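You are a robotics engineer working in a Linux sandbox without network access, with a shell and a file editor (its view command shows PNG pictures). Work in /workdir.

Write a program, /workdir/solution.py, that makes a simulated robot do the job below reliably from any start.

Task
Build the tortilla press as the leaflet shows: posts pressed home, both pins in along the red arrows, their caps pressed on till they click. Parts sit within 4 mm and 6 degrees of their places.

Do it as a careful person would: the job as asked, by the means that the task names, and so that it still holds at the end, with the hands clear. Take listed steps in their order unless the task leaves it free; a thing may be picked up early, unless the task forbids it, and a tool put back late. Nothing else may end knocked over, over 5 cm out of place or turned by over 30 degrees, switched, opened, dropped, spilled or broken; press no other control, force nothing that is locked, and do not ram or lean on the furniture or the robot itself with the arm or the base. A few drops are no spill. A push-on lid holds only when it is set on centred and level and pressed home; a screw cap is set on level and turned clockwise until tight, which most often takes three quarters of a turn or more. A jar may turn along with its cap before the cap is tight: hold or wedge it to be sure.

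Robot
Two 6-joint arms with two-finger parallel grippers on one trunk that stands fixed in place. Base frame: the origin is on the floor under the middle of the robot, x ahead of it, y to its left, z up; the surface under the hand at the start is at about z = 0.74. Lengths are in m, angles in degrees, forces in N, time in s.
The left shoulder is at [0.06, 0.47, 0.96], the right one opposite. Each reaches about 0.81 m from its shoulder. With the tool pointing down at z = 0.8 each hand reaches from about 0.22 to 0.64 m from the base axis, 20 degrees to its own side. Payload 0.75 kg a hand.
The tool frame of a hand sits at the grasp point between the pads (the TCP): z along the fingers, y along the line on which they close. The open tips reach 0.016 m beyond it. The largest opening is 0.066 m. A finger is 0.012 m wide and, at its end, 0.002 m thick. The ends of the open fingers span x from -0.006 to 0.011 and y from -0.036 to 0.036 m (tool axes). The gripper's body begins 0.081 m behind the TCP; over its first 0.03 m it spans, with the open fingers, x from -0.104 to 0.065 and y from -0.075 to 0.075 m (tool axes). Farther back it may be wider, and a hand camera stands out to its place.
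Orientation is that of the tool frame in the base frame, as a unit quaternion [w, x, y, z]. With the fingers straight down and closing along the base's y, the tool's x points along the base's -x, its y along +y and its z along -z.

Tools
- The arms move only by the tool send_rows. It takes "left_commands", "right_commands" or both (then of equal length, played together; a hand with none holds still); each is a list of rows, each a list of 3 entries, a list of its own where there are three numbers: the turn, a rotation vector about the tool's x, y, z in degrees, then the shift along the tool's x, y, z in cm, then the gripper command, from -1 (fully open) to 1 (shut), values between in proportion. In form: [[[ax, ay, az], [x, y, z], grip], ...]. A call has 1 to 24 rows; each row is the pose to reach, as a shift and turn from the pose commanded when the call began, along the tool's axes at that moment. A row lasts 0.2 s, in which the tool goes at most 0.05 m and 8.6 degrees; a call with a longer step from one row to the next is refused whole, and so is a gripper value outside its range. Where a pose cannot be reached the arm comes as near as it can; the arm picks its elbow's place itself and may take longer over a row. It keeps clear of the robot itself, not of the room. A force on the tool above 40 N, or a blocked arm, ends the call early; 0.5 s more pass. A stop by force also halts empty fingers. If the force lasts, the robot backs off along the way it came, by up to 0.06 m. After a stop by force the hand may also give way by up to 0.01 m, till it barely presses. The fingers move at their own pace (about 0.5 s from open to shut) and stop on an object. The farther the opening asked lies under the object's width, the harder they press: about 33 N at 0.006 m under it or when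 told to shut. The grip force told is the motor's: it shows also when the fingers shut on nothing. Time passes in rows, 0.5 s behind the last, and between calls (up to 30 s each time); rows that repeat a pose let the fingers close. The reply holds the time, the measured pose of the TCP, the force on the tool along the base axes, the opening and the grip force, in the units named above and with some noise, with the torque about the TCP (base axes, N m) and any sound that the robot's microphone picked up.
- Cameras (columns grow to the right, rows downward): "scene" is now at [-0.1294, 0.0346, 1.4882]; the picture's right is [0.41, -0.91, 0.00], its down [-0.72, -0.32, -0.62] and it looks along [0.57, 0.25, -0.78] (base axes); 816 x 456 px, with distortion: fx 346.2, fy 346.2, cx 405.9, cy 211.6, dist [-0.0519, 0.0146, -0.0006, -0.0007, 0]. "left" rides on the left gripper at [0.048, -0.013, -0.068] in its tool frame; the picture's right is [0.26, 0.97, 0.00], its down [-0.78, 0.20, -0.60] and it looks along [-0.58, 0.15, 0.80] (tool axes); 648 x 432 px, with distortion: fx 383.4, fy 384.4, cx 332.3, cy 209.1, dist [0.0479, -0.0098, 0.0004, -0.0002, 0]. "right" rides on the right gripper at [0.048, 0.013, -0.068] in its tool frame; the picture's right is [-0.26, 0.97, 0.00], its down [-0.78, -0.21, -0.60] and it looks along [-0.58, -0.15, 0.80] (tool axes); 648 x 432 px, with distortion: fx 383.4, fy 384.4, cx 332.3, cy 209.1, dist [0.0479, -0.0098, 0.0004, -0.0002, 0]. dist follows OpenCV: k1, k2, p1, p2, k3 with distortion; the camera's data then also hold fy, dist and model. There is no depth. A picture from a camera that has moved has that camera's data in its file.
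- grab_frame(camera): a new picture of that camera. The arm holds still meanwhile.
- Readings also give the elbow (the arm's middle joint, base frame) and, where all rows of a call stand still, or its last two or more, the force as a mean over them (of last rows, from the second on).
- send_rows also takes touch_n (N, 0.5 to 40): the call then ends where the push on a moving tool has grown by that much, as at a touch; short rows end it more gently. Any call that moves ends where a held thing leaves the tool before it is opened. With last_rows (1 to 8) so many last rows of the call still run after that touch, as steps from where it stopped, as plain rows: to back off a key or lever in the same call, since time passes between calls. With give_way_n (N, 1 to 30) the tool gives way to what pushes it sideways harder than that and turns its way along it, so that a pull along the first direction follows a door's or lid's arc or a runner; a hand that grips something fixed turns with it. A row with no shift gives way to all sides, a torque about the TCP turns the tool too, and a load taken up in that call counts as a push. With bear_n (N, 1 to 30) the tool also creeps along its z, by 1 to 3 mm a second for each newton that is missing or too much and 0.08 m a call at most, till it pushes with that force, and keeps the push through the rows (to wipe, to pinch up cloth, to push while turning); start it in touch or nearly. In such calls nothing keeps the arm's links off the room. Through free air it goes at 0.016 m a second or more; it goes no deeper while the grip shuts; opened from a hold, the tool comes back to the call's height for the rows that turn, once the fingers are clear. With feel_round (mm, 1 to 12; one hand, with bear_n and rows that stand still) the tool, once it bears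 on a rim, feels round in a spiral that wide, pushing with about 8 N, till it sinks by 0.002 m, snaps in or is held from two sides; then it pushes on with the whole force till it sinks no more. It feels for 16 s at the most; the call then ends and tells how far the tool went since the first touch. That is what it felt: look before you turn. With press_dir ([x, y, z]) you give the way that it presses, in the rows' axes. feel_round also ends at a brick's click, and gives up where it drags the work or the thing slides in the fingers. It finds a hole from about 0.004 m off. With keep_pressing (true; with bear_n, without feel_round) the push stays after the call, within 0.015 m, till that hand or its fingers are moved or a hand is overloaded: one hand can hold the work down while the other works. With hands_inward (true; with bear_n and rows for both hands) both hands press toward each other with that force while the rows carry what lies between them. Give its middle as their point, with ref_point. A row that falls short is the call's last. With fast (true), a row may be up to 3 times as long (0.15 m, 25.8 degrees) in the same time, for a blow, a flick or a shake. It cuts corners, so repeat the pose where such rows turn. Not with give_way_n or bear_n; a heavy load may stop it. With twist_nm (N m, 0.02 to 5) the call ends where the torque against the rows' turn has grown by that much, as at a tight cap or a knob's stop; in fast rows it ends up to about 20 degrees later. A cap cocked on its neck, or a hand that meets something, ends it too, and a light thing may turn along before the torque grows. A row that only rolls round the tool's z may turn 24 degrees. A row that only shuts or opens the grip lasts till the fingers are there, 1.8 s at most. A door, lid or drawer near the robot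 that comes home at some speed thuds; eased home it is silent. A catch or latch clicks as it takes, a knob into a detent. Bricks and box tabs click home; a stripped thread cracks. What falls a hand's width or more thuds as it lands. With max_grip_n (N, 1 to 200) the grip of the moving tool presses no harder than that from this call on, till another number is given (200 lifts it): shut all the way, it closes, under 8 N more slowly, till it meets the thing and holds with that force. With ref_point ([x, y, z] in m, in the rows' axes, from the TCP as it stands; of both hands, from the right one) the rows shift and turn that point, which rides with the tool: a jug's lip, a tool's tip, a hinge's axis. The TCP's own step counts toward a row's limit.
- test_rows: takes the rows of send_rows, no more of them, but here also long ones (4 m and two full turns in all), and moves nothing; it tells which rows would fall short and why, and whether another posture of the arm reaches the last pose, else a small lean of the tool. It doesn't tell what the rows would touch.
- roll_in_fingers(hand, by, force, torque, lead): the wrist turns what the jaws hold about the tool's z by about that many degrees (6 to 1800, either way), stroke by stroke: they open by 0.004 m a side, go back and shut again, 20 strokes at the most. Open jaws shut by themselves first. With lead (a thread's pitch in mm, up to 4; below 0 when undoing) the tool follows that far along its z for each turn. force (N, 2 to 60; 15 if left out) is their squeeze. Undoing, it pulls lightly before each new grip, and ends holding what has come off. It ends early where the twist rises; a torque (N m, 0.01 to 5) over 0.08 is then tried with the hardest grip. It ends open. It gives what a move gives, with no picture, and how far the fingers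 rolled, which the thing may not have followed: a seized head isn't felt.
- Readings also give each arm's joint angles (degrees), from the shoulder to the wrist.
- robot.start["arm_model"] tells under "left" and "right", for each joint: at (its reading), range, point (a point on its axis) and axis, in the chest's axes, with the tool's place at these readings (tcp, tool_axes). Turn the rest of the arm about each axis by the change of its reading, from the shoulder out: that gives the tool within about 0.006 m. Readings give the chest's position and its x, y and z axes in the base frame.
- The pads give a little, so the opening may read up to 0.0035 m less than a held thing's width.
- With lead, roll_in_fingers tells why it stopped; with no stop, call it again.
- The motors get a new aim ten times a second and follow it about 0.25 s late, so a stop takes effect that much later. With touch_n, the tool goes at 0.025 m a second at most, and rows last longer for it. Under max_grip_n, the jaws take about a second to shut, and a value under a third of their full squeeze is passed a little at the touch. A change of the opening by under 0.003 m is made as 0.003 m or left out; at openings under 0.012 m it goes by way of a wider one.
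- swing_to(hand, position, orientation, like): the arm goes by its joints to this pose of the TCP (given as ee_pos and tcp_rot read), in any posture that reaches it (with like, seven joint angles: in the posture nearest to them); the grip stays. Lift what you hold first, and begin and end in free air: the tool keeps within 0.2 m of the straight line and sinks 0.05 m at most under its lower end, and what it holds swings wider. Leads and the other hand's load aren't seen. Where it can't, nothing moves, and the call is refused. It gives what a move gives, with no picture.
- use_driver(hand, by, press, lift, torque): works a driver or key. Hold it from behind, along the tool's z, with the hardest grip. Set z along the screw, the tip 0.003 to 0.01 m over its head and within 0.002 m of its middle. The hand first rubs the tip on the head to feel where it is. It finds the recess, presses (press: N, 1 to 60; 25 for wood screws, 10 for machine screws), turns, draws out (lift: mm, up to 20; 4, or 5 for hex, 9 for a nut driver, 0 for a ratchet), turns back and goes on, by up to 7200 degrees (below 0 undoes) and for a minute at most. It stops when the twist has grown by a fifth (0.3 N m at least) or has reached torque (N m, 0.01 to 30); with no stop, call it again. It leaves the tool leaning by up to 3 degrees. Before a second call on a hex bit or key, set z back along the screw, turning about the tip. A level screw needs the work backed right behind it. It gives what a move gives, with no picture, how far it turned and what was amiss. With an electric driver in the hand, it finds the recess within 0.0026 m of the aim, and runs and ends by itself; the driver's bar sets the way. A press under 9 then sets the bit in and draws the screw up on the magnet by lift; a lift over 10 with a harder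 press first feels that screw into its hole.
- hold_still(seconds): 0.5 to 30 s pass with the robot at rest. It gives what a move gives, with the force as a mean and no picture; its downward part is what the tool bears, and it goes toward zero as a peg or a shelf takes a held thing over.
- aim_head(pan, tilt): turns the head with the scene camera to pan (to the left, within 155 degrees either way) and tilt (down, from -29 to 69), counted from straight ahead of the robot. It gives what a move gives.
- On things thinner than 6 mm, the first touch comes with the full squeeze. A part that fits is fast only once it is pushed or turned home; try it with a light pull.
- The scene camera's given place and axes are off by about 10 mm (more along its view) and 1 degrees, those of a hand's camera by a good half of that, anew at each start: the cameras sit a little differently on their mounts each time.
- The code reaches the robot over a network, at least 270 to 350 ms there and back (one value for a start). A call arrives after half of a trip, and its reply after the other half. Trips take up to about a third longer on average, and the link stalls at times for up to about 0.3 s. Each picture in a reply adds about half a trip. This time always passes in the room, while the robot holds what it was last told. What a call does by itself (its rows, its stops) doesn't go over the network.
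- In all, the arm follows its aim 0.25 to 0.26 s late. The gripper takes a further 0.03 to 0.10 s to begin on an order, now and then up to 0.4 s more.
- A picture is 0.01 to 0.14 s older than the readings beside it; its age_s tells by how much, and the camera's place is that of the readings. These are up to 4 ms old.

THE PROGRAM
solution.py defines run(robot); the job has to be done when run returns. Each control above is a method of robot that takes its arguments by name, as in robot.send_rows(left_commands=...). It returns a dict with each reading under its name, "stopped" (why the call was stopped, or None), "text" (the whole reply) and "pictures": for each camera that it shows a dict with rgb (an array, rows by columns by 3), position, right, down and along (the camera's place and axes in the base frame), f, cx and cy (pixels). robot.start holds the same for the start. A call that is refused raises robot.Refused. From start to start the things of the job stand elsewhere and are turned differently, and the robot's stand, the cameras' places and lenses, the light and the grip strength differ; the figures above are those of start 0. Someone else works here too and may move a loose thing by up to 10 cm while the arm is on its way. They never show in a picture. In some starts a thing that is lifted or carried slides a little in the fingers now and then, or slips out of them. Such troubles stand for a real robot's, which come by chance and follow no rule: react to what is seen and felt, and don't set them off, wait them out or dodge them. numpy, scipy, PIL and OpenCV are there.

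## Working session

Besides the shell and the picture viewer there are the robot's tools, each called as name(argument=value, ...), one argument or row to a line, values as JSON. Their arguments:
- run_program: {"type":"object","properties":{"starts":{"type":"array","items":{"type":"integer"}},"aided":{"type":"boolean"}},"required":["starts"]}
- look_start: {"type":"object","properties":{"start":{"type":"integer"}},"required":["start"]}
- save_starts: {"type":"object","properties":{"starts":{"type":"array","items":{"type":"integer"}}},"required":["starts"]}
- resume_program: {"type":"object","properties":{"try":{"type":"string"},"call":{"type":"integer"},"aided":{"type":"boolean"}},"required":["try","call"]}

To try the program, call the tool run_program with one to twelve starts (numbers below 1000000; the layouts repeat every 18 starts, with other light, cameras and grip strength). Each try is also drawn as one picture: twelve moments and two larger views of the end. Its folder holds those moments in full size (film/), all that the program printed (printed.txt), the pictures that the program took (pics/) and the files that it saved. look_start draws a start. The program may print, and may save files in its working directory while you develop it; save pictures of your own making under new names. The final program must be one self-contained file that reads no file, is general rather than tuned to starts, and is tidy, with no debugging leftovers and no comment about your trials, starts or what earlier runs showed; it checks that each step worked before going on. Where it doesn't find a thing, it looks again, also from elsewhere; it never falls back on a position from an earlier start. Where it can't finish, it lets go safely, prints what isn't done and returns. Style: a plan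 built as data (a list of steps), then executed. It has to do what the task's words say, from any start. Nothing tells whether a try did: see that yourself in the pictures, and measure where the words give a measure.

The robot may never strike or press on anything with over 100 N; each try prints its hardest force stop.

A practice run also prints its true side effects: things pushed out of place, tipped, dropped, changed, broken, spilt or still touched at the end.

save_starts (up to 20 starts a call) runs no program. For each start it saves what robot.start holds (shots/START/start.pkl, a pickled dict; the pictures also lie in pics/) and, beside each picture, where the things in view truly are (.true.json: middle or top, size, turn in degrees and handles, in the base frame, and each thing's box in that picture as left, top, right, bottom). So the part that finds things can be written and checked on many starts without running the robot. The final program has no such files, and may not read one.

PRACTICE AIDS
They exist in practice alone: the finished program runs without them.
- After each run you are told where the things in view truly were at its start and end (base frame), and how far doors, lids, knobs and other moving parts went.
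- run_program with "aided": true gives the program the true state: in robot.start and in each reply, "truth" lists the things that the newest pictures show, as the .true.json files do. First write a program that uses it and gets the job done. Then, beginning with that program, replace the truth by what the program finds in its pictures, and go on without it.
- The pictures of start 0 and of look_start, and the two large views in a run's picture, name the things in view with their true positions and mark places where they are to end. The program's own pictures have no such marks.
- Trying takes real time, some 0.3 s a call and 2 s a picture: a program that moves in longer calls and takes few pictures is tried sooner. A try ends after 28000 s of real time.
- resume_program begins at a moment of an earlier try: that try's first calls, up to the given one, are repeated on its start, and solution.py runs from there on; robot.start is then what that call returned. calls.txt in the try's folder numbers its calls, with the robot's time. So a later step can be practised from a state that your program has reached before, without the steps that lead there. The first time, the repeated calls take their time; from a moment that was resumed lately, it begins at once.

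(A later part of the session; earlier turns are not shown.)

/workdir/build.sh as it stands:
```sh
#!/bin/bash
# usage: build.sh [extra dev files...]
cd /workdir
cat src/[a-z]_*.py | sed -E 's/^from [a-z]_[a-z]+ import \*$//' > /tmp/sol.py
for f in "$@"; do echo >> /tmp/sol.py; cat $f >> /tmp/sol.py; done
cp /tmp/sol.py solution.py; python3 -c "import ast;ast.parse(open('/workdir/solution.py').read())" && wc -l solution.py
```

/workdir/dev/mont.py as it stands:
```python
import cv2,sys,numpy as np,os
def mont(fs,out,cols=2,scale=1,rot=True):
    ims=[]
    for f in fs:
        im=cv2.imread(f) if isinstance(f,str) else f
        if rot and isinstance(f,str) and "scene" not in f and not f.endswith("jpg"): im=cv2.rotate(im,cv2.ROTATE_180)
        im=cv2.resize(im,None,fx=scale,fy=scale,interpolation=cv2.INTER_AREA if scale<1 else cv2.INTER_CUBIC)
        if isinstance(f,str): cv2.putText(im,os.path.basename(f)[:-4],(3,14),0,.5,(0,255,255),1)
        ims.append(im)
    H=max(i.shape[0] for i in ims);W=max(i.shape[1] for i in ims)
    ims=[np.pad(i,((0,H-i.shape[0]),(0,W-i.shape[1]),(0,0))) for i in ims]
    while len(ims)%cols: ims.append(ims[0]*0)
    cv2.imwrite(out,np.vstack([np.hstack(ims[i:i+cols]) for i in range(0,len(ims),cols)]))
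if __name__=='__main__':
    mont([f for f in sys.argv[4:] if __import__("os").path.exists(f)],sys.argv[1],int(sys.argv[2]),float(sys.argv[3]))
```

run_program(
  starts=[144,145,146,147,148,149,150,151,152,153,154,155],
)

```text
start 144: the program ran to its end; ended at 1297 s after 656 calls; force stops 0; side effects: none; picture: runs/027_start144/film.png
truly, at the start (base frame, m): tortilla press base middle [0.431, 0.035, 0.757], turned 83.0 degrees; press plate middle [0.4, 0.247, 0.761], turned -95.0 degrees; lever middle [0.408, 0.379, 0.751], turned -89.0 degrees; steel pin middle [0.345, -0.168, 0.757], turned -2.0 degrees; steel pin middle [0.297, -0.167, 0.757], turned -2.0 degrees; short post middle [0.732, -0.209, 0.75], turned 130.0 degrees; short post middle [0.659, -0.152, 0.75], turned -94.0 degrees; tall post middle [0.468, -0.162, 0.75], turned 30.0 degrees; tall post middle [0.474, -0.253, 0.75], turned -153.0 degrees; red cap middle [0.342, -0.262, 0.756], turned -2.0 degrees; red cap middle [0.294, -0.261, 0.756], turned -2.0 degrees; pin rest middle [0.321, -0.193, 0.748], turned -92.0 degrees
truly, at the end (base frame, m): tortilla press base middle [0.382, 0.012, 0.757], turned 96.0 degrees; press plate middle [0.36, 0.01, 0.795], turned 96.0 degrees; lever middle [0.366, 0.012, 0.827], turned 96.0 degrees; steel pin middle [0.27, 0.0, 0.804], turned -174.0 degrees; steel pin middle [0.493, 0.025, 0.826], turned 6.0 degrees; short post middle [0.273, -0.029, 0.788], turned -84.0 degrees; short post middle [0.267, 0.029, 0.788], turned -84.0 degrees; tall post middle [0.49, 0.053, 0.799], turned -84.0 degrees; tall post middle [0.496, -0.004, 0.799], turned -83.0 degrees; red cap middle [0.265, 0.05, 0.804], turned 6.0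 degrees; red cap middle [0.487, 0.075, 0.826], turned 6.0 degrees; pin rest middle [0.32, -0.193, 0.748], turned -91.0 degrees
The press is built.

start 145: the program ran to its end; ended at 978 s after 522 calls; force stops 0; side effects: none; picture: runs/027_start145/film.png
truly, at the start (base frame, m): tortilla press base middle [0.349, -0.064, 0.757], turned -94.0 degrees; press plate middle [0.358, 0.216, 0.761], turned -68.0 degrees; lever middle [0.409, 0.444, 0.751], turned 115.0 degrees; steel pin middle [0.294, -0.268, 0.757], turned -6.0 degrees; steel pin middle [0.246, -0.263, 0.757], turned -6.0 degrees; short post middle [0.395, -0.359, 0.75], turned 118.0 degrees; short post middle [0.331, -0.473, 0.75], turned -136.0 degrees; tall post middle [0.412, -0.258, 0.75], turned -28.0 degrees; tall post middle [0.656, -0.211, 0.75], turned -18.0 degrees; red cap middle [0.284, -0.362, 0.756], turned -6.0 degrees; red cap middle [0.236, -0.356, 0.756], turned -6.0 degrees; pin rest middle [0.268, -0.291, 0.748], turned -96.0 degrees; leaflet middle [0.712, 0.088, 0.873], turned -89.0 degrees
truly, at the end (base frame, m): tortilla press base middle [0.37, -0.03, 0.757], turned -78.0 degrees; press plate middle [0.39, -0.025, 0.795], turned -79.0 degrees; lever middle [0.385, -0.028, 0.827], turned -78.0 degrees; steel pin middle [0.48, -0.008, 0.804], turned -169.0 degrees; steel pin middle [0.26, -0.053, 0.826], turned 12.0 degrees; short post middle [0.474, 0.021, 0.788], turned -78.0 degrees; short post middle [0.485, -0.036, 0.788], turned -79.0 degrees; tall post middle [0.266, -0.081, 0.799], turned -79.0 degrees; tall post middle [0.254, -0.024, 0.799], turned -78.0 degrees; red cap middle [0.49, -0.057, 0.804], turned 11.0 degrees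; red cap middle [0.27, -0.102, 0.826], turned -168.0 degrees; pin rest middle [0.267, -0.292, 0.748], turned -96.0 degrees
The press is built.

start 146: the program ran to its end; ended at 1176 s after 616 calls; force stops 0; side effects: none; picture: runs/027_start146/film.png
truly, at the start (base frame, m): tortilla press base middle [0.358, 0.042, 0.757], turned -91.0 degrees; press plate middle [0.419, 0.237, 0.761], turned -91.0 degrees; lever middle [0.42, 0.402, 0.751], turned 84.0 degrees; steel pin middle [0.282, -0.194, 0.757], turned 15.0 degrees; steel pin middle [0.235, -0.206, 0.757], turned 15.0 degrees; short post middle [0.399, -0.195, 0.75], turned -126.0 degrees; short post middle [0.504, -0.246, 0.75], turned -83.0 degrees; tall post middle [0.412, -0.303, 0.75], turned 149.0 degrees; tall post middle [0.472, -0.114, 0.75], turned -67.0 degrees; red cap middle [0.306, -0.285, 0.756], turned 15.0 degrees; red cap middle [0.259, -0.297, 0.756], turned 15.0 degrees; pin rest middle [0.266, -0.225, 0.748], turned -75.0 degrees; leaflet middle [0.733, -0.055, 0.873], turned -91.0 degrees
truly, at the end (base frame, m): tortilla press base middle [0.379, 0.016, 0.757], turned -103.0 degrees; press plate middle [0.4, 0.013, 0.795], turned -103.0 degrees; lever middle [0.394, 0.014, 0.827], turned -102.0 degrees; steel pin middle [0.489, -0.007, 0.804], turned 167.0 degrees; steel pin middle [0.27, 0.04, 0.826], turned -12.0 degrees; short post middle [0.482, -0.036, 0.788], turned -103.0 degrees; short post middle [0.495, 0.02, 0.788], turned -103.0 degrees; tall post middle [0.264, 0.013, 0.799], turned -103.0 degrees; tall post middle [0.276, 0.069, 0.799], turned -103.0 degrees; red cap middle [0.477, -0.056, 0.804], turned -13.0 degrees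; red cap middle [0.259, -0.009, 0.826], turned 168.0 degrees; pin rest middle [0.265, -0.225, 0.748], turned -75.0 degrees
The press is built.

start 147: the program ran to its end; ended at 1333 s after 670 calls; force stops 0; side effects: none; picture: runs/027_start147/film.png
truly, at the start (base frame, m): tortilla press base middle [0.464, -0.011, 0.757], turned 88.0 degrees; press plate middle [0.442, 0.198, 0.761], turned -84.0 degrees; lever middle [0.384, 0.368, 0.751], turned -91.0 degrees; steel pin middle [0.36, -0.283, 0.757], turned 19.0 degrees; steel pin middle [0.315, -0.299, 0.757], turned 19.0 degrees; short post middle [0.217, 0.022, 0.75], turned -86.0 degrees; short post middle [0.559, -0.307, 0.75], turned -148.0 degrees; tall post middle [0.259, -0.142, 0.75], turned 18.0 degrees; tall post middle [0.498, -0.185, 0.75], turned 96.0 degrees; red cap middle [0.391, -0.372, 0.756], turned 19.0 degrees; red cap middle [0.345, -0.388, 0.756], turned 19.0 degrees; pin rest middle [0.346, -0.315, 0.748], turned -71.0 degrees; leaflet middle [0.732, -0.001, 0.873], turned -90.0 degrees
truly, at the end (base frame, m): tortilla press base middle [0.405, -0.005, 0.757], turned 84.0 degrees; press plate middle [0.384, -0.002, 0.795], turned 84.0 degrees; lever middle [0.389, -0.003, 0.827], turned 84.0 degrees; steel pin middle [0.293, 0.007, 0.804], turned 174.0 degrees; steel pin middle [0.516, -0.016, 0.826], turned -6.0 degrees; short post middle [0.291, -0.022, 0.788], turned 84.0 degrees; short post middle [0.297, 0.035, 0.788], turned -96.0 degrees; tall post middle [0.514, -0.045, 0.799], turned -96.0 degrees; tall post middle [0.519, 0.012, 0.799], turned -96.0 degrees; red cap middle [0.521, 0.034, 0.826], turned 174.0 degrees; red cap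 middle [0.298, 0.057, 0.804], turned -6.0 degrees; pin rest middle [0.346, -0.316, 0.748], turned -71.0 degrees
look the press over: the plate pin is not seen in its place
The press is built.

start 148: the program ran to its end; ended at 1147 s after 624 calls; force stops 0; side effects: none; picture: runs/027_start148/film.png
truly, at the start (base frame, m): tortilla press base middle [0.42, -0.069, 0.757], turned -89.0 degrees; press plate middle [0.418, 0.137, 0.761], turned -82.0 degrees; lever middle [0.415, 0.313, 0.751], turned -77.0 degrees; steel pin middle [0.288, -0.318, 0.757], turned 5.0 degrees; steel pin middle [0.24, -0.323, 0.757], turned 5.0 degrees; short post middle [0.401, -0.259, 0.75], turned -74.0 degrees; short post middle [0.563, -0.38, 0.75], turned -147.0 degrees; tall post middle [0.493, -0.225, 0.75], turned -7.0 degrees; tall post middle [0.416, -0.407, 0.75], turned -109.0 degrees; red cap middle [0.297, -0.412, 0.756], turned 5.0 degrees; red cap middle [0.249, -0.416, 0.756], turned 5.0 degrees; pin rest middle [0.267, -0.346, 0.748], turned -85.0 degrees
truly, at the end (base frame, m): tortilla press base middle [0.382, -0.021, 0.757], turned -94.0 degrees; press plate middle [0.403, -0.022, 0.795], turned -94.0 degrees; lever middle [0.397, -0.02, 0.827], turned -94.0 degrees; steel pin middle [0.493, -0.029, 0.804], turned -4.0 degrees; steel pin middle [0.27, -0.014, 0.826], turned -4.0 degrees; short post middle [0.496, 0.0, 0.788], turned -94.0 degrees; short post middle [0.492, -0.057, 0.788], turned -95.0 degrees; tall post middle [0.272, 0.016, 0.799], turned -95.0 degrees; tall post middle [0.268, -0.042, 0.799], turned -94.0 degrees; red cap middle [0.489, -0.079, 0.804], turned -4.0 degrees; red cap middle [0.266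, -0.063, 0.826], turned -4.0 degrees; pin rest middle [0.266, -0.346, 0.748], turned -85.0 degrees
second tall post: the tall post lies otherwise than expected
The press is built.

start 149: the program ran to its end; ended at 1304 s after 659 calls; force stops 0; side effects: none; picture: runs/027_start149/film.png
truly, at the start (base frame, m): tortilla press base middle [0.45, 0.079, 0.757], turned -96.0 degrees; press plate middle [0.451, 0.285, 0.761], turned -90.0 degrees; lever middle [0.433, 0.479, 0.751], turned -75.0 degrees; steel pin middle [0.341, -0.129, 0.757], turned -3.0 degrees; steel pin middle [0.293, -0.126, 0.757], turned -3.0 degrees; short post middle [0.285, -0.343, 0.75], turned 122.0 degrees; short post middle [0.527, -0.165, 0.75], turned -59.0 degrees; tall post middle [0.649, -0.152, 0.75], turned -164.0 degrees; tall post middle [0.484, -0.074, 0.75], turned -153.0 degrees; red cap middle [0.336, -0.223, 0.756], turned -3.0 degrees; red cap middle [0.288, -0.22, 0.756], turned -3.0 degrees; pin rest middle [0.316, -0.154, 0.748], turned -93.0 degrees
truly, at the end (base frame, m): tortilla press base middle [0.376, 0.024, 0.757], turned -99.0 degrees; press plate middle [0.396, 0.021, 0.795], turned -99.0 degrees; lever middle [0.391, 0.021, 0.827], turned -99.0 degrees; steel pin middle [0.486, 0.006, 0.804], turned 170.0 degrees; steel pin middle [0.265, 0.041, 0.826], turned -9.0 degrees; short post middle [0.491, 0.034, 0.788], turned -99.0 degrees; short post middle [0.482, -0.023, 0.788], turned -100.0 degrees; tall post middle [0.26, 0.013, 0.799], turned -99.0 degrees; tall post middle [0.27, 0.071, 0.799], turned 81.0 degrees; red cap middle [0.477, -0.043, 0.804], turned -10.0 degrees; red cap middle [0.257, -0.008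, 0.826], turned 171.0 degrees
The press is built.

start 150: the program ran to its end; ended at 1296 s after 662 calls; force stops 0; side effects: none; picture: runs/027_start150/film.png
truly, at the start (base frame, m): tortilla press base middle [0.455, 0.037, 0.757], turned -97.0 degrees; press plate middle [0.526, 0.259, 0.761], turned -101.0 degrees; lever middle [0.41, 0.452, 0.751], turned -77.0 degrees; steel pin middle [0.409, -0.197, 0.757], turned 9.0 degrees; steel pin middle [0.361, -0.205, 0.757], turned 9.0 degrees; short post middle [0.27, -0.108, 0.75], turned 88.0 degrees; short post middle [0.585, -0.149, 0.75], turned -158.0 degrees; tall post middle [0.269, 0.012, 0.75], turned -142.0 degrees; tall post middle [0.5, -0.142, 0.75], turned 71.0 degrees; red cap middle [0.424, -0.29, 0.756], turned 9.0 degrees; red cap middle [0.377, -0.298, 0.756], turned 9.0 degrees; pin rest middle [0.39, -0.227, 0.748], turned -81.0 degrees
truly, at the end (base frame, m): tortilla press base middle [0.374, 0.011, 0.757], turned -79.0 degrees; press plate middle [0.395, 0.016, 0.795], turned -79.0 degrees; lever middle [0.39, 0.014, 0.827], turned -79.0 degrees; steel pin middle [0.484, 0.032, 0.804], turned 11.0 degrees; steel pin middle [0.264, -0.011, 0.826], turned 11.0 degrees; short post middle [0.479, 0.061, 0.788], turned -79.0 degrees; short post middle [0.49, 0.004, 0.788], turned -79.0 degrees; tall post middle [0.259, 0.018, 0.799], turned 101.0 degrees; tall post middle [0.27, -0.039, 0.799], turned -79.0 degrees; red cap middle [0.274, -0.06, 0.826], turned 11.0 degrees; red cap middle [0.493, -0.017, 0.804], turned 11.0 degrees; pin rest middle [0.389, -0.227, 0.748], turned -80.0 degrees
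The press is built.

start 151: the program ran to its end; ended at 1251 s after 631 calls; force stops 0; side effects: none; picture: runs/027_start151/film.png
truly, at the start (base frame, m): tortilla press base middle [0.442, -0.034, 0.757], turned -101.0 degrees; press plate middle [0.512, 0.202, 0.761], turned -90.0 degrees; lever middle [0.459, 0.385, 0.751], turned -95.0 degrees; steel pin middle [0.487, -0.229, 0.757], turned 10.0 degrees; steel pin middle [0.439, -0.238, 0.757], turned 10.0 degrees; short post middle [0.294, -0.401, 0.75], turned -114.0 degrees; short post middle [0.586, -0.216, 0.75], turned 24.0 degrees; tall post middle [0.338, -0.274, 0.75], turned 59.0 degrees; tall post middle [0.639, -0.405, 0.75], turned 161.0 degrees; red cap middle [0.504, -0.322, 0.756], turned 10.0 degrees; red cap middle [0.456, -0.33, 0.756], turned 10.0 degrees; pin rest middle [0.468, -0.259, 0.748], turned -80.0 degrees
truly, at the end (base frame, m): tortilla press base middle [0.379, -0.023, 0.757], turned -103.0 degrees; press plate middle [0.399, -0.027, 0.795], turned -103.0 degrees; lever middle [0.394, -0.026, 0.827], turned -102.0 degrees; steel pin middle [0.27, 0.001, 0.826], turned -13.0 degrees; steel pin middle [0.488, -0.048, 0.804], turned 167.0 degrees; short post middle [0.495, -0.02, 0.788], turned -103.0 degrees; short post middle [0.482, -0.076, 0.788], turned -103.0 degrees; tall post middle [0.276, 0.03, 0.799], turned -103.0 degrees; tall post middle [0.263, -0.026, 0.799], turned 77.0 degrees; red cap middle [0.259, -0.048, 0.826], turned 167.0 degrees; red cap middle [0.477, -0.097, 0.804], turned 166.0 degrees
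The press is built.

start 152: the program ran to its end; ended at 669 s after 347 calls; force stops 4, the hardest at 40 N; side effects: press plate is still touched; picture: runs/027_start152/film.png
truly, at the start (base frame, m): tortilla press base middle [0.498, -0.068, 0.757], turned -93.0 degrees; press plate middle [0.577, 0.131, 0.761], turned -88.0 degrees; lever middle [0.562, 0.302, 0.751], turned -71.0 degrees; steel pin middle [0.463, -0.326, 0.757], turned -28.0 degrees; steel pin middle [0.42, -0.303, 0.757], turned -28.0 degrees; short post middle [0.504, -0.2, 0.75], turned 179.0 degrees; short post middle [0.724, -0.287, 0.75], turned 95.0 degrees; tall post middle [0.617, -0.272, 0.75], turned 76.0 degrees; tall post middle [0.381, -0.231, 0.75], turned -158.0 degrees; red cap middle [0.418, -0.409, 0.756], turned -28.0 degrees; red cap middle [0.376, -0.386, 0.756], turned -28.0 degrees; pin rest middle [0.43, -0.338, 0.748], turned -118.0 degrees
truly, at the end (base frame, m): tortilla press base middle [0.407, -0.055, 0.757], turned -94.0 degrees; press plate middle [0.421, -0.017, 0.809], turned -82.0 degrees; lever middle [0.563, 0.316, 0.751], turned -77.0 degrees; steel pin middle [0.463, -0.326, 0.757], turned -29.0 degrees; steel pin middle [0.42, -0.303, 0.757], turned -29.0 degrees; short post middle [0.52, -0.035, 0.79], turned -94.0 degrees; short post middle [0.516, -0.093, 0.789], turned -94.0 degrees; tall post middle [0.297, -0.019, 0.799], turned -95.0 degrees; tall post middle [0.292, -0.077, 0.798], turned -94.0 degrees; red cap middle [0.418, -0.409, 0.756], turned -28.0 degrees; red cap middle [0.376, -0.386, 0.756], turned -28.0 degrees; pin rest middle [0.43, -0.338, 0.748], turned -118.0 degrees
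plate: a pose is out of reach
plate: there is no clear way for the arm
plate: there is no clear way for the arm
plate: the arm did not get to its posture: stopped in row 8 (left hand): the arm was blocked; the commanded pose is now the measured one
plate: the arm did not get to its posture: stopped in row 8 (left hand): the arm was blocked; the commanded pose is now the measured one
plate: the arm did not get to its posture: stopped in row 9 (left hand): the arm was blocked; the commanded pose is now the measured one
plate: the arm did not get to its posture: stopped in row 9 (left hand): the force on the tool passed its limit at 40 N (the readings are from after the stop); the commanded pose is now the measured one
clear the left hand: the arm did not get to its posture: stopped in row 9 (left hand): the force on the tool passed its limit at 40 N (the readings are from after the stop); the commanded pose is now the measured one
clear the left hand: the arm did not get to its posture: stopped in row 8 (left hand): the force on the tool passed its limit at 40 N (the readings are from after the stop); the commanded pose is now the measured one
clear the left hand: the arm did not get to its posture: stopped in row 9 (left hand): the force on the tool passed its limit at 40 N (the readings are from after the stop); the commanded pose is now the measured one
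clear the left hand: the arm did not get to its posture: stopped in row 9 (left hand): the arm was blocked; the commanded pose is now the measured one
clear the left hand: the arm did not get to its posture: stopped in row 9 (left hand): the arm was blocked; the commanded pose is now the measured one
clear the left hand: the arm did not get to its posture: stopped in row 10 (left hand): the arm was blocked; the commanded pose is now the measured one
clear the left hand: the arm did not get to its posture: stopped in row 9 (left hand): the arm was blocked; the commanded pose is now the measured one
Not done: plate, plate pin, plate cap, lever, lever pin, lever cap, look the press over

start 153: the program ran to its end; ended at 1144 s after 605 calls; force stops 0; side effects: none; picture: runs/027_start153/film.png
truly, at the start (base frame, m): tortilla press base middle [0.526, -0.047, 0.757], turned 89.0 degrees; press plate middle [0.452, 0.201, 0.761], turned 94.0 degrees; lever middle [0.573, 0.355, 0.751], turned -88.0 degrees; steel pin middle [0.342, -0.244, 0.757], turned -1.0 degrees; steel pin middle [0.294, -0.244, 0.757], turned -1.0 degrees; short post middle [0.464, -0.196, 0.75], turned 55.0 degrees; short post middle [0.633, -0.203, 0.75], turned -107.0 degrees; tall post middle [0.542, -0.198, 0.75], turned 57.0 degrees; tall post middle [0.562, -0.377, 0.75], turned 89.0 degrees; red cap middle [0.341, -0.338, 0.756], turned -1.0 degrees; red cap middle [0.293, -0.338, 0.756], turned -1.0 degrees; pin rest middle [0.318, -0.27, 0.748], turned -91.0 degrees
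truly, at the end (base frame, m): tortilla press base middle [0.368, -0.002, 0.757], turned 73.0 degrees; press plate middle [0.348, 0.004, 0.795], turned 73.0 degrees; lever middle [0.353, 0.002, 0.827], turned 73.0 degrees; steel pin middle [0.475, -0.034, 0.826], turned -17.0 degrees; steel pin middle [0.261, 0.032, 0.804], turned 163.0 degrees; short post middle [0.27, 0.059, 0.788], turned -107.0 degrees; short post middle [0.253, 0.004, 0.788], turned -107.0 degrees; tall post middle [0.484, -0.008, 0.799], turned -107.0 degrees; tall post middle [0.467, -0.063, 0.799], turned -107.0 degrees; red cap middle [0.276, 0.079, 0.804], turned -17.0 degrees; red cap middle [0.49, 0.013, 0.826], turned 163.0 degrees; pin rest middle [0.316, -0.271, 0.748], turned -91.0 degrees
The press is built.

start 154: the program ran to its end; ended at 782 s after 378 calls; force stops 1, the hardest at 40 N; side effects: none; picture: runs/027_start154/film.png
truly, at the start (base frame, m): tortilla press base middle [0.542, -0.054, 0.757], turned -100.0 degrees; press plate middle [0.586, 0.206, 0.761], turned 156.0 degrees; lever middle [0.59, 0.388, 0.751], turned -83.0 degrees; steel pin middle [0.421, -0.265, 0.757], turned -17.0 degrees; steel pin middle [0.375, -0.251, 0.757], turned -17.0 degrees; short post middle [0.667, -0.348, 0.75], turned 13.0 degrees; short post middle [0.535, -0.339, 0.75], turned -1.0 degrees; tall post middle [0.529, -0.227, 0.75], turned 168.0 degrees; tall post middle [0.661, -0.244, 0.75], turned -156.0 degrees; red cap middle [0.394, -0.355, 0.756], turned -17.0 degrees; red cap middle [0.348, -0.341, 0.756], turned -17.0 degrees; pin rest middle [0.391, -0.283, 0.748], turned -107.0 degrees
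truly, at the end (base frame, m): tortilla press base middle [0.417, 0.004, 0.757], turned -94.0 degrees; press plate middle [0.462, 0.244, 0.761], turned -89.0 degrees; lever middle [0.59, 0.388, 0.751], turned -83.0 degrees; steel pin middle [0.421, -0.265, 0.757], turned -17.0 degrees; steel pin middle [0.375, -0.251, 0.757], turned -17.0 degrees; short post middle [0.527, -0.033, 0.788], turned -94.0 degrees; short post middle [0.531, 0.025, 0.788], turned -94.0 degrees; tall post middle [0.308, 0.041, 0.799], turned -95.0 degrees; tall post middle [0.303, -0.017, 0.799], turned -94.0 degrees; red cap middle [0.394, -0.355, 0.756], turned -17.0 degrees; red cap middle [0.348, -0.341, 0.756], turned -17.0 degrees; pin rest middle [0.391, -0.283, 0.748], turned -107.0 degrees
first tall post: the tall post slipped out of the right hand
second tall post: the tall post is not where it was
plate: the plate did not come along
plate: the arm did not get to its posture: stopped in row 6 (left hand): the arm was blocked; the commanded pose is now the measured one
plate: the plate slipped out of the left hand
plate: the arm did not get to its posture: stopped in row 5 (left hand): the arm was blocked; the commanded pose is now the measured one
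plate: the arm did not get to its posture: stopped in row 8 (left hand): the arm was blocked; the commanded pose is now the measured one
plate: the arm did not get to its posture: stopped in row 8 (left hand): the arm was blocked; the commanded pose is now the measured one
plate: the arm did not get to its posture: stopped in row 7 (left hand): the arm was blocked; the commanded pose is now the measured one
clear the left hand: the arm did not get to its posture: stopped in row 4 (left hand): the arm was blocked; the commanded pose is now the measured one
clear the left hand: the arm did not get to its posture: stopped in row 7 (left hand): the arm was blocked; the commanded pose is now the measured one
clear the left hand: the arm did not get to its posture: stopped in row 8 (left hand): the arm was blocked; the commanded pose is now the measured one
clear the left hand: the arm did not get to its posture: stopped in row 7 (left hand): the force on the tool passed its limit at 40 N (the readings are from after the stop); the commanded pose is now the measured one
Not done: plate, plate pin, plate cap, lever, lever pin, lever cap, look the press over

start 155: the program ran to its end; ended at 1174 s after 620 calls; force stops 0; side effects: none; picture: runs/027_start155/film.png
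truly, at the start (base frame, m): tortilla press base middle [0.512, 0.029, 0.757], turned -93.0 degrees; press plate middle [0.571, 0.23, 0.761], turned -90.0 degrees; lever middle [0.579, 0.423, 0.751], turned 120.0 degrees; steel pin middle [0.469, -0.21, 0.757], turned -8.0 degrees; steel pin middle [0.421, -0.203, 0.757], turned -8.0 degrees; short post middle [0.393, -0.103, 0.75], turned -15.0 degrees; short post middle [0.553, -0.336, 0.75], turned 144.0 degrees; tall post middle [0.685, -0.131, 0.75], turned 54.0 degrees; tall post middle [0.668, -0.224, 0.75], turned 7.0 degrees; red cap middle [0.455, -0.303, 0.756], turned -8.0 degrees; red cap middle [0.408, -0.296, 0.756], turned -8.0 degrees; pin rest middle [0.442, -0.233, 0.748], turned -98.0 degrees
truly, at the end (base frame, m): tortilla press base middle [0.406, 0.01, 0.757], turned -80.0 degrees; press plate middle [0.427, 0.014, 0.795], turned -80.0 degrees; lever middle [0.422, 0.011, 0.827], turned -80.0 degrees; steel pin middle [0.516, 0.029, 0.804], turned -170.0 degrees; steel pin middle [0.296, -0.011, 0.826], turned 11.0 degrees; short post middle [0.511, 0.058, 0.788], turned -80.0 degrees; short post middle [0.522, 0.001, 0.788], turned -80.0 degrees; tall post middle [0.301, -0.039, 0.799], turned -80.0 degrees; tall post middle [0.291, 0.018, 0.799], turned -80.0 degrees; red cap middle [0.305, -0.06, 0.826], turned 11.0 degrees; red cap middle [0.525, -0.02, 0.804], turned 10.0 degrees
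The press is built.
```

View /workdir/runs/027_start152/film.png

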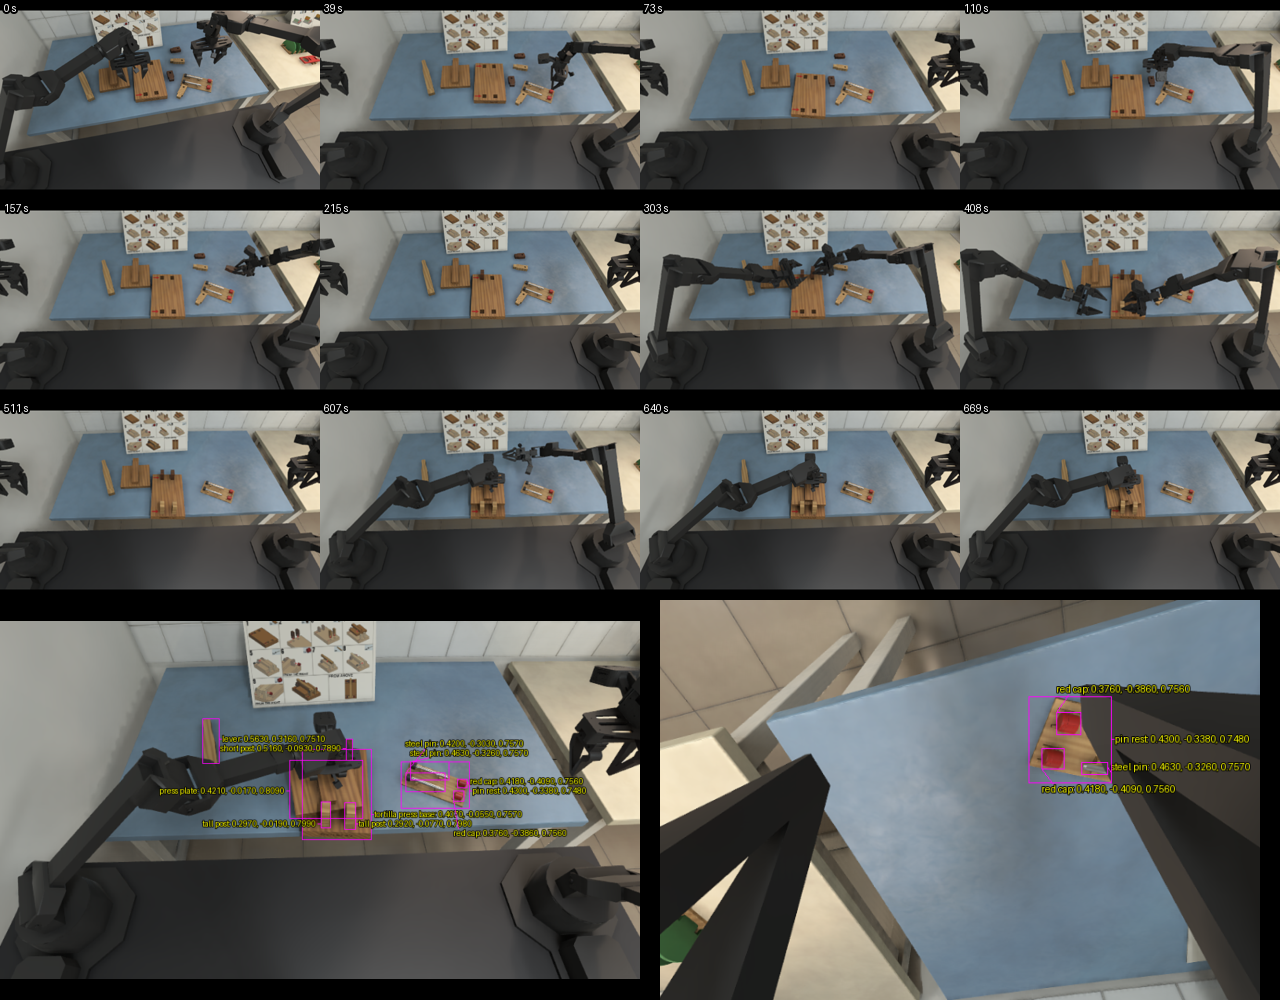

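View /workdir/runs/027_start154/film.png

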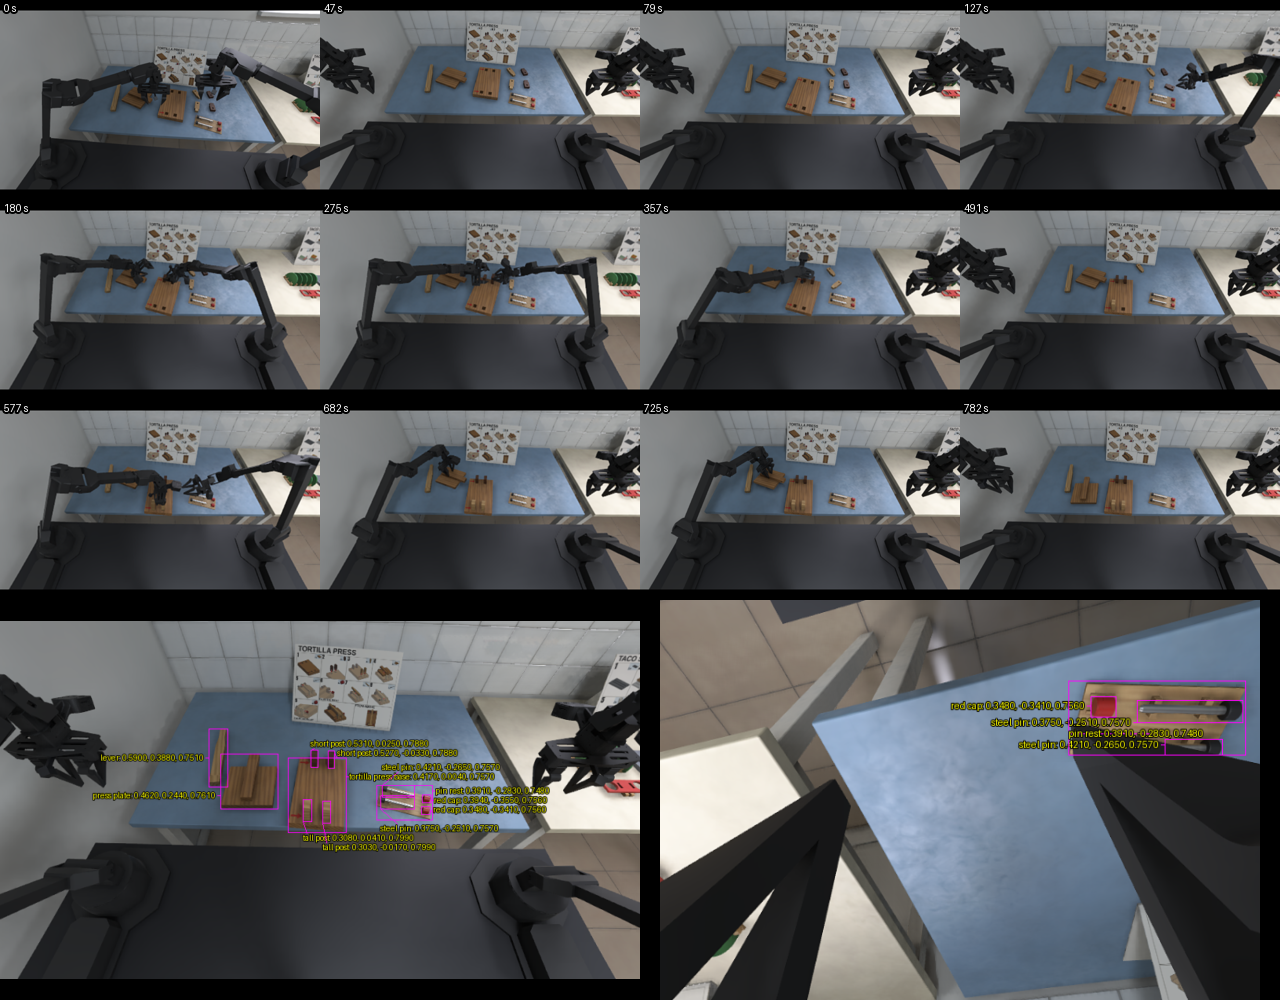

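```bash
cd /workdir; ls runs/027_start152 runs/027_start152/pics | tail -30 | tr '\n' ' '; tail -n +285 runs/027_start152/calls.txt | cut -c1-200 | tr '\n' ';'; echo; cat dev/replay.py | head -60
```

```text
347_right.json 347_right.png 348_left.json 348_left.png 355_right.json 355_right.png 356_left.json 356_left.png 360_right.json 360_right.png 361_left.json 361_left.png 364_right.json 364_right.png 365_left.json 365_left.png 372_right.json 372_right.png 373_left.json 373_left.png 376_scene.json 376_scene.png 377_scene.json 377_scene.png 379_scene.json 379_scene.png 381_scene.json 381_scene.png 383_scene.json 383_scene.png 285 548.5 s send_rows;286 550.7 s send_rows;287 551.0 s grab_frame;288 553.0 s send_rows;289 554.1 s swing_to;290 554.5 s grab_frame;291 557.0 s send_rows;292 557.3 s grab_frame;293 559.8 s send_rows;294 561.4 s send_rows;295 563.9 s send_rows;296 564.2 s grab_frame;297 568.0 s send_rows;298 573.7 s send_rows;299 577.5 s send_rows;300 577.8 s grab_frame;301 581.1 s send_rows;302 582.7 s send_rows;303 586.4 s swing_to;304 586.7 s grab_frame;305 587.2 s grab_frame;306 590.1 s send_rows;307 592.2 s send_rows;308 594.0 s send_rows;309 595.8 s send_rows;310 597.8 s send_rows;311 599.6 s send_rows;312 599.9 s grab_frame;313 600.4 s grab_frame;314 603.3 s send_rows;315 607.1 s send_rows;316 607.4 s grab_frame;317 607.9 s grab_frame;318 610.9 s send_rows;319 612.9 s swing_to;320 613.2 s grab_frame;321 613.7 s grab_frame;322 616.9 s send_rows;323 618.8 s send_rows;324 620.6 s send_rows;325 622.5 s send_rows;326 624.3 s send_rows;327 626.1 s send_rows;328 626.5 s grab_frame;329 627.0 s grab_frame;330 629.8 s send_rows;331 632.7 s swing_to;332 633.0 s grab_frame;333 635.2 s grab_frame;334 639.7 s send_rows;335 640.0 s grab_frame;336 643.0 s send_rows;337 643.3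 s grab_frame;338 646.5 s send_rows;339 646.8 s grab_frame;340 649.8 s send_rows;341 652.7 s send_rows;342 655.2 s send_rows;343 657.9 s send_rows;344 660.6 s send_rows;345 663.4 s send_rows;346 666.2 s send_rows;347 668.8 s send_rows;
# replays a run with its own solution.py and dumps every spot() with the state before it
import sys,glob,pickle,os,copy,importlib.util,numpy as np,cv2
def pics(d):
    L=pickle.load(open(d+'/log.pkl','rb'));fs=sorted((f for f in glob.glob(d+'/pics/*.png') if not os.path.basename(f).startswith('000')),key=lambda f:int(os.path.basename(f).split('_')[0]))
    ns=[i for i,l in enumerate(L) if l[0]=='grab_frame' and not isinstance(l[2],str)];return L,dict(zip(ns,fs))
class Refused(Exception): pass
class Play:
    Refused=Refused
    def __init__(s,d): s.L,s.P=pics(d);s.start=pickle.load(open(d+'/start.pkl','rb'));s.i=0
    def __getattr__(s,n):
        def f(**k):
            s.i+=1
            if s.i>=len(s.L): raise SystemExit
            l=s.L[s.i];assert l[0]==n,(s.i,n,l[0])
            if isinstance(l[2],str): raise Refused(l[2])
            r=copy.deepcopy(l[2])
            if n=='grab_frame': r['pictures'][k['camera']]['rgb']=cv2.imread(s.P[s.i])[:,:,::-1].copy()
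            return r
        return f
if __name__=='__main__':
    d=glob.glob(f'/workdir/runs/{sys.argv[1]}*')[0];o='/tmp/rp/'+os.path.basename(d);os.makedirs(o,exist_ok=True);os.chdir(o)
    sp=importlib.util.spec_from_file_location('sol',d+'/solution.py');S=importlib.util.module_from_spec(sp);sys.modules['sol']=S;sp.loader.exec_module(S)
    R=Play(d);out=[];spot=S.Looker.spot;S.overlay=lambda *a:0;S.keep=lambda *a:0
    def spy(self,p,name,stays=False):
        w=self.world;cam=p.camera.split()[0];i=max(n for n in R.P if n<=R.i and R.P[n].endswith(cam+'.png'))
        e=dict(n=i,file=R.P[i],camera=cam,name=name,kind=w.kind[name],parent=w.parent[name],T=w.at(name,p.camera),cov=w.doubt(name,p.camera),screens=self.screens(p.camera,name),
               hidden=np.packbits(p.hidden),table=p.table,local=w.local[name],cam=w.at(p.camera),hand=w.at(w.parent[name],p.camera) if w.parent[name] else None,truth=R.L[i][2].get('truth'))
        e['result']=r=spot(self,p,name,stays);f=p.fits[name];e.update(fit=f.T,share=f.share,seen=f.seen,after=w.at(name,p.camera));out.append(e);return r
    S.Looker.spot=spy;S.run(R);pickle.dump(out,open(f'/tmp/rp/{os.path.basename(d)}.pkl','wb'));print(len(out),R.i,len(R.L))
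```

```bash
cd /workdir && ls runs/027_start152/pics/*.png | tail -24 | xargs -n1 basename | tr '\n' ' '; echo; ls runs/027_start154/pics/*.png | tail -32 | xargs -n1 basename | tr '\n' ' '; echo; tail -n +310 runs/027_start154/calls.txt | tr '\n' ';'; python3 dev/mont.py /tmp/m152.png 4 0.55 $(ls runs/027_start152/pics/*.png | tail -20 | head -16); python3 dev/mont.py /tmp/m154.png 5 0.45 $(ls runs/027_start154/pics/*.png | tail -25)
```

```text
311_left.png 313_left.png 317_left.png 321_left.png 329_left.png 332_left.png 334_left.png 338_left.png 343_left.png 347_right.png 348_left.png 355_right.png 356_left.png 360_right.png 361_left.png 364_right.png 365_left.png 372_right.png 373_left.png 376_scene.png 377_scene.png 379_scene.png 381_scene.png 383_scene.png 
298_right.png 301_left.png 303_left.png 309_left.png 313_left.png 317_right.png 318_left.png 323_right.png 324_left.png 329_right.png 330_left.png 341_right.png 342_left.png 345_scene.png 348_left.png 356_left.png 358_scene.png 361_left.png 368_left.png 372_left.png 375_left.png 379_left.png 381_scene.png 384_scene.png 387_left.png 389_left.png 395_left.png 397_scene.png 399_scene.png 401_scene.png 414_left.png 422_left.png 
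310 635.3 s send_rows;311 638.0 s send_rows;312 639.7 s send_rows;313 640.1 s grab_frame;314 645.3 s swing_to;315 645.7 s grab_frame;316 650.0 s send_rows;317 652.7 s swing_to;318 653.1 s grab_frame;319 655.1 s send_rows;320 657.6 s send_rows;321 659.5 s send_rows;322 664.7 s send_rows;323 667.6 s send_rows;324 669.3 s send_rows;325 669.6 s grab_frame;326 674.2 s send_rows;327 676.6 s swing_to;328 678.2 s swing_to;329 678.6 s grab_frame;330 681.6 s send_rows;331 682.0 s grab_frame;332 684.7 s send_rows;333 686.4 s send_rows;334 689.2 s send_rows;335 689.8 s grab_frame;336 692.4 s send_rows;337 692.7 s grab_frame;338 695.9 s send_rows;339 698.9 s swing_to;340 699.5 s grab_frame;341 703.2 s send_rows;342 706.3 s swing_to;343 706.7 s grab_frame;344 709.7 s send_rows;345 710.1 s grab_frame;346 712.8 s send_rows;347 714.9 s send_rows;348 716.8 s send_rows;349 719.0 s send_rows;350 721.4 s send_rows;351 721.9 s grab_frame;352 724.4 s send_rows;353 724.7 s grab_frame;354 727.7 s send_rows;355 728.2 s grab_frame;356 731.3 s send_rows;357 731.7 s grab_frame;358 734.7 s send_rows;359 737.1 s send_rows;360 738.3 s swing_to;361 740.0 s send_rows;362 742.6 s send_rows;363 745.4 s send_rows;364 748.1 s send_rows;365 750.8 s send_rows;366 751.9 s swing_to;367 757.6 s send_rows;368 760.9 s send_rows;369 762.8 s send_rows;370 763.2 s grab_frame;371 766.5 s send_rows;372 768.8 s send_rows;373 771.0 s send_rows;374 773.2 s send_rows;375 775.8 s send_rows;376 777.9 s send_rows;377 778.3 s grab_frame;378 781.6 s swing_to;
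```

View /tmp/m152.png

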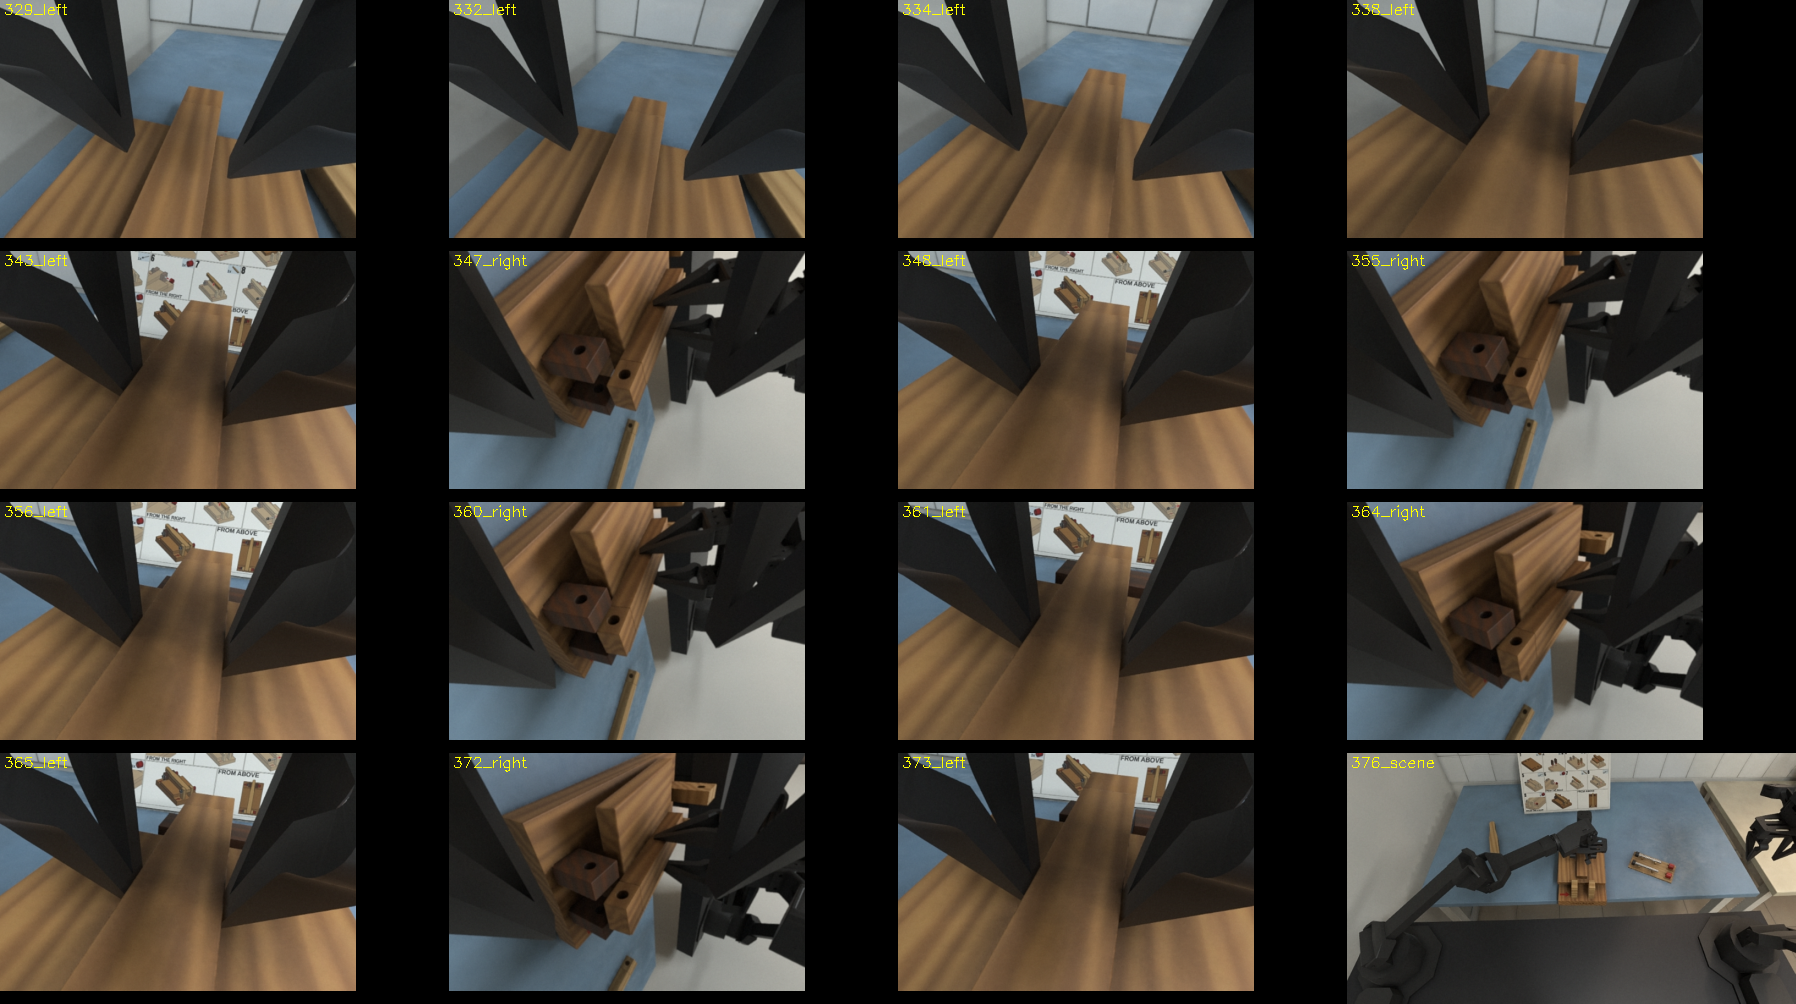

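View /tmp/m154.png

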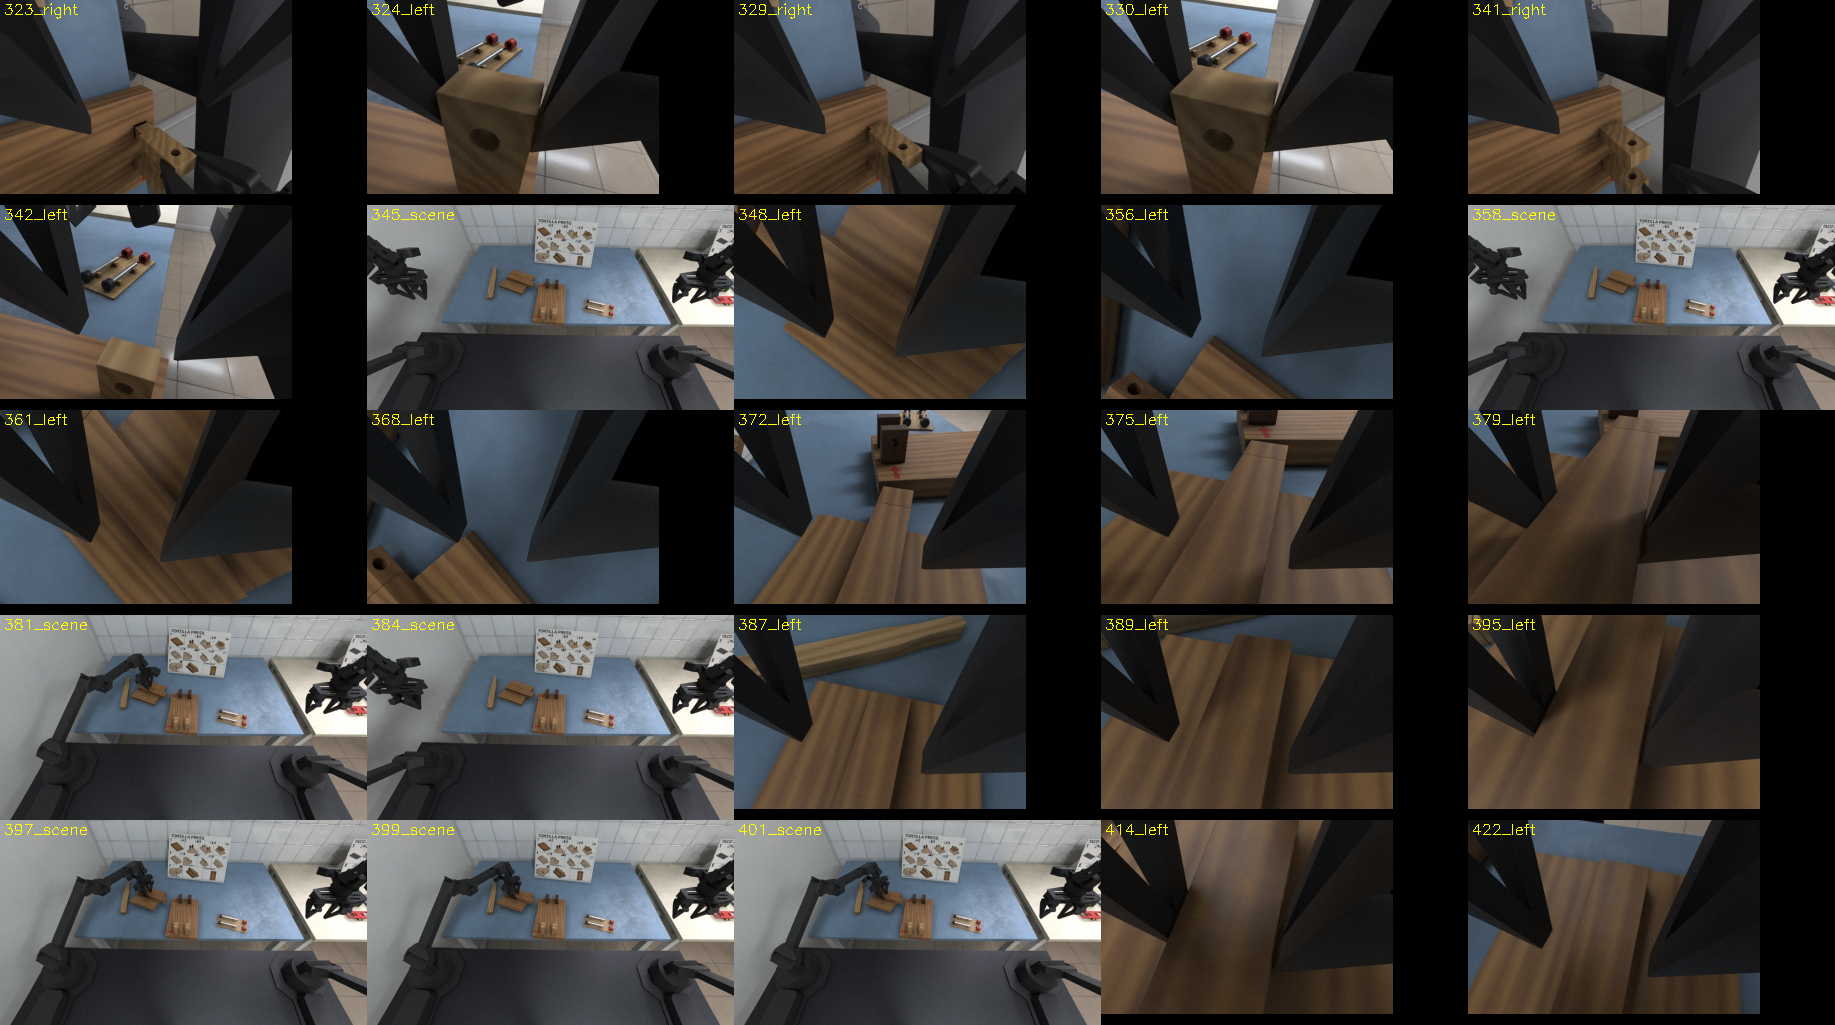

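```bash
cd /workdir && echo "STOP_AT = 7" > /tmp/stop7.py && ./build.sh dev/devrt.py /tmp/stop7.py
```

```text
3010 solution.py
```

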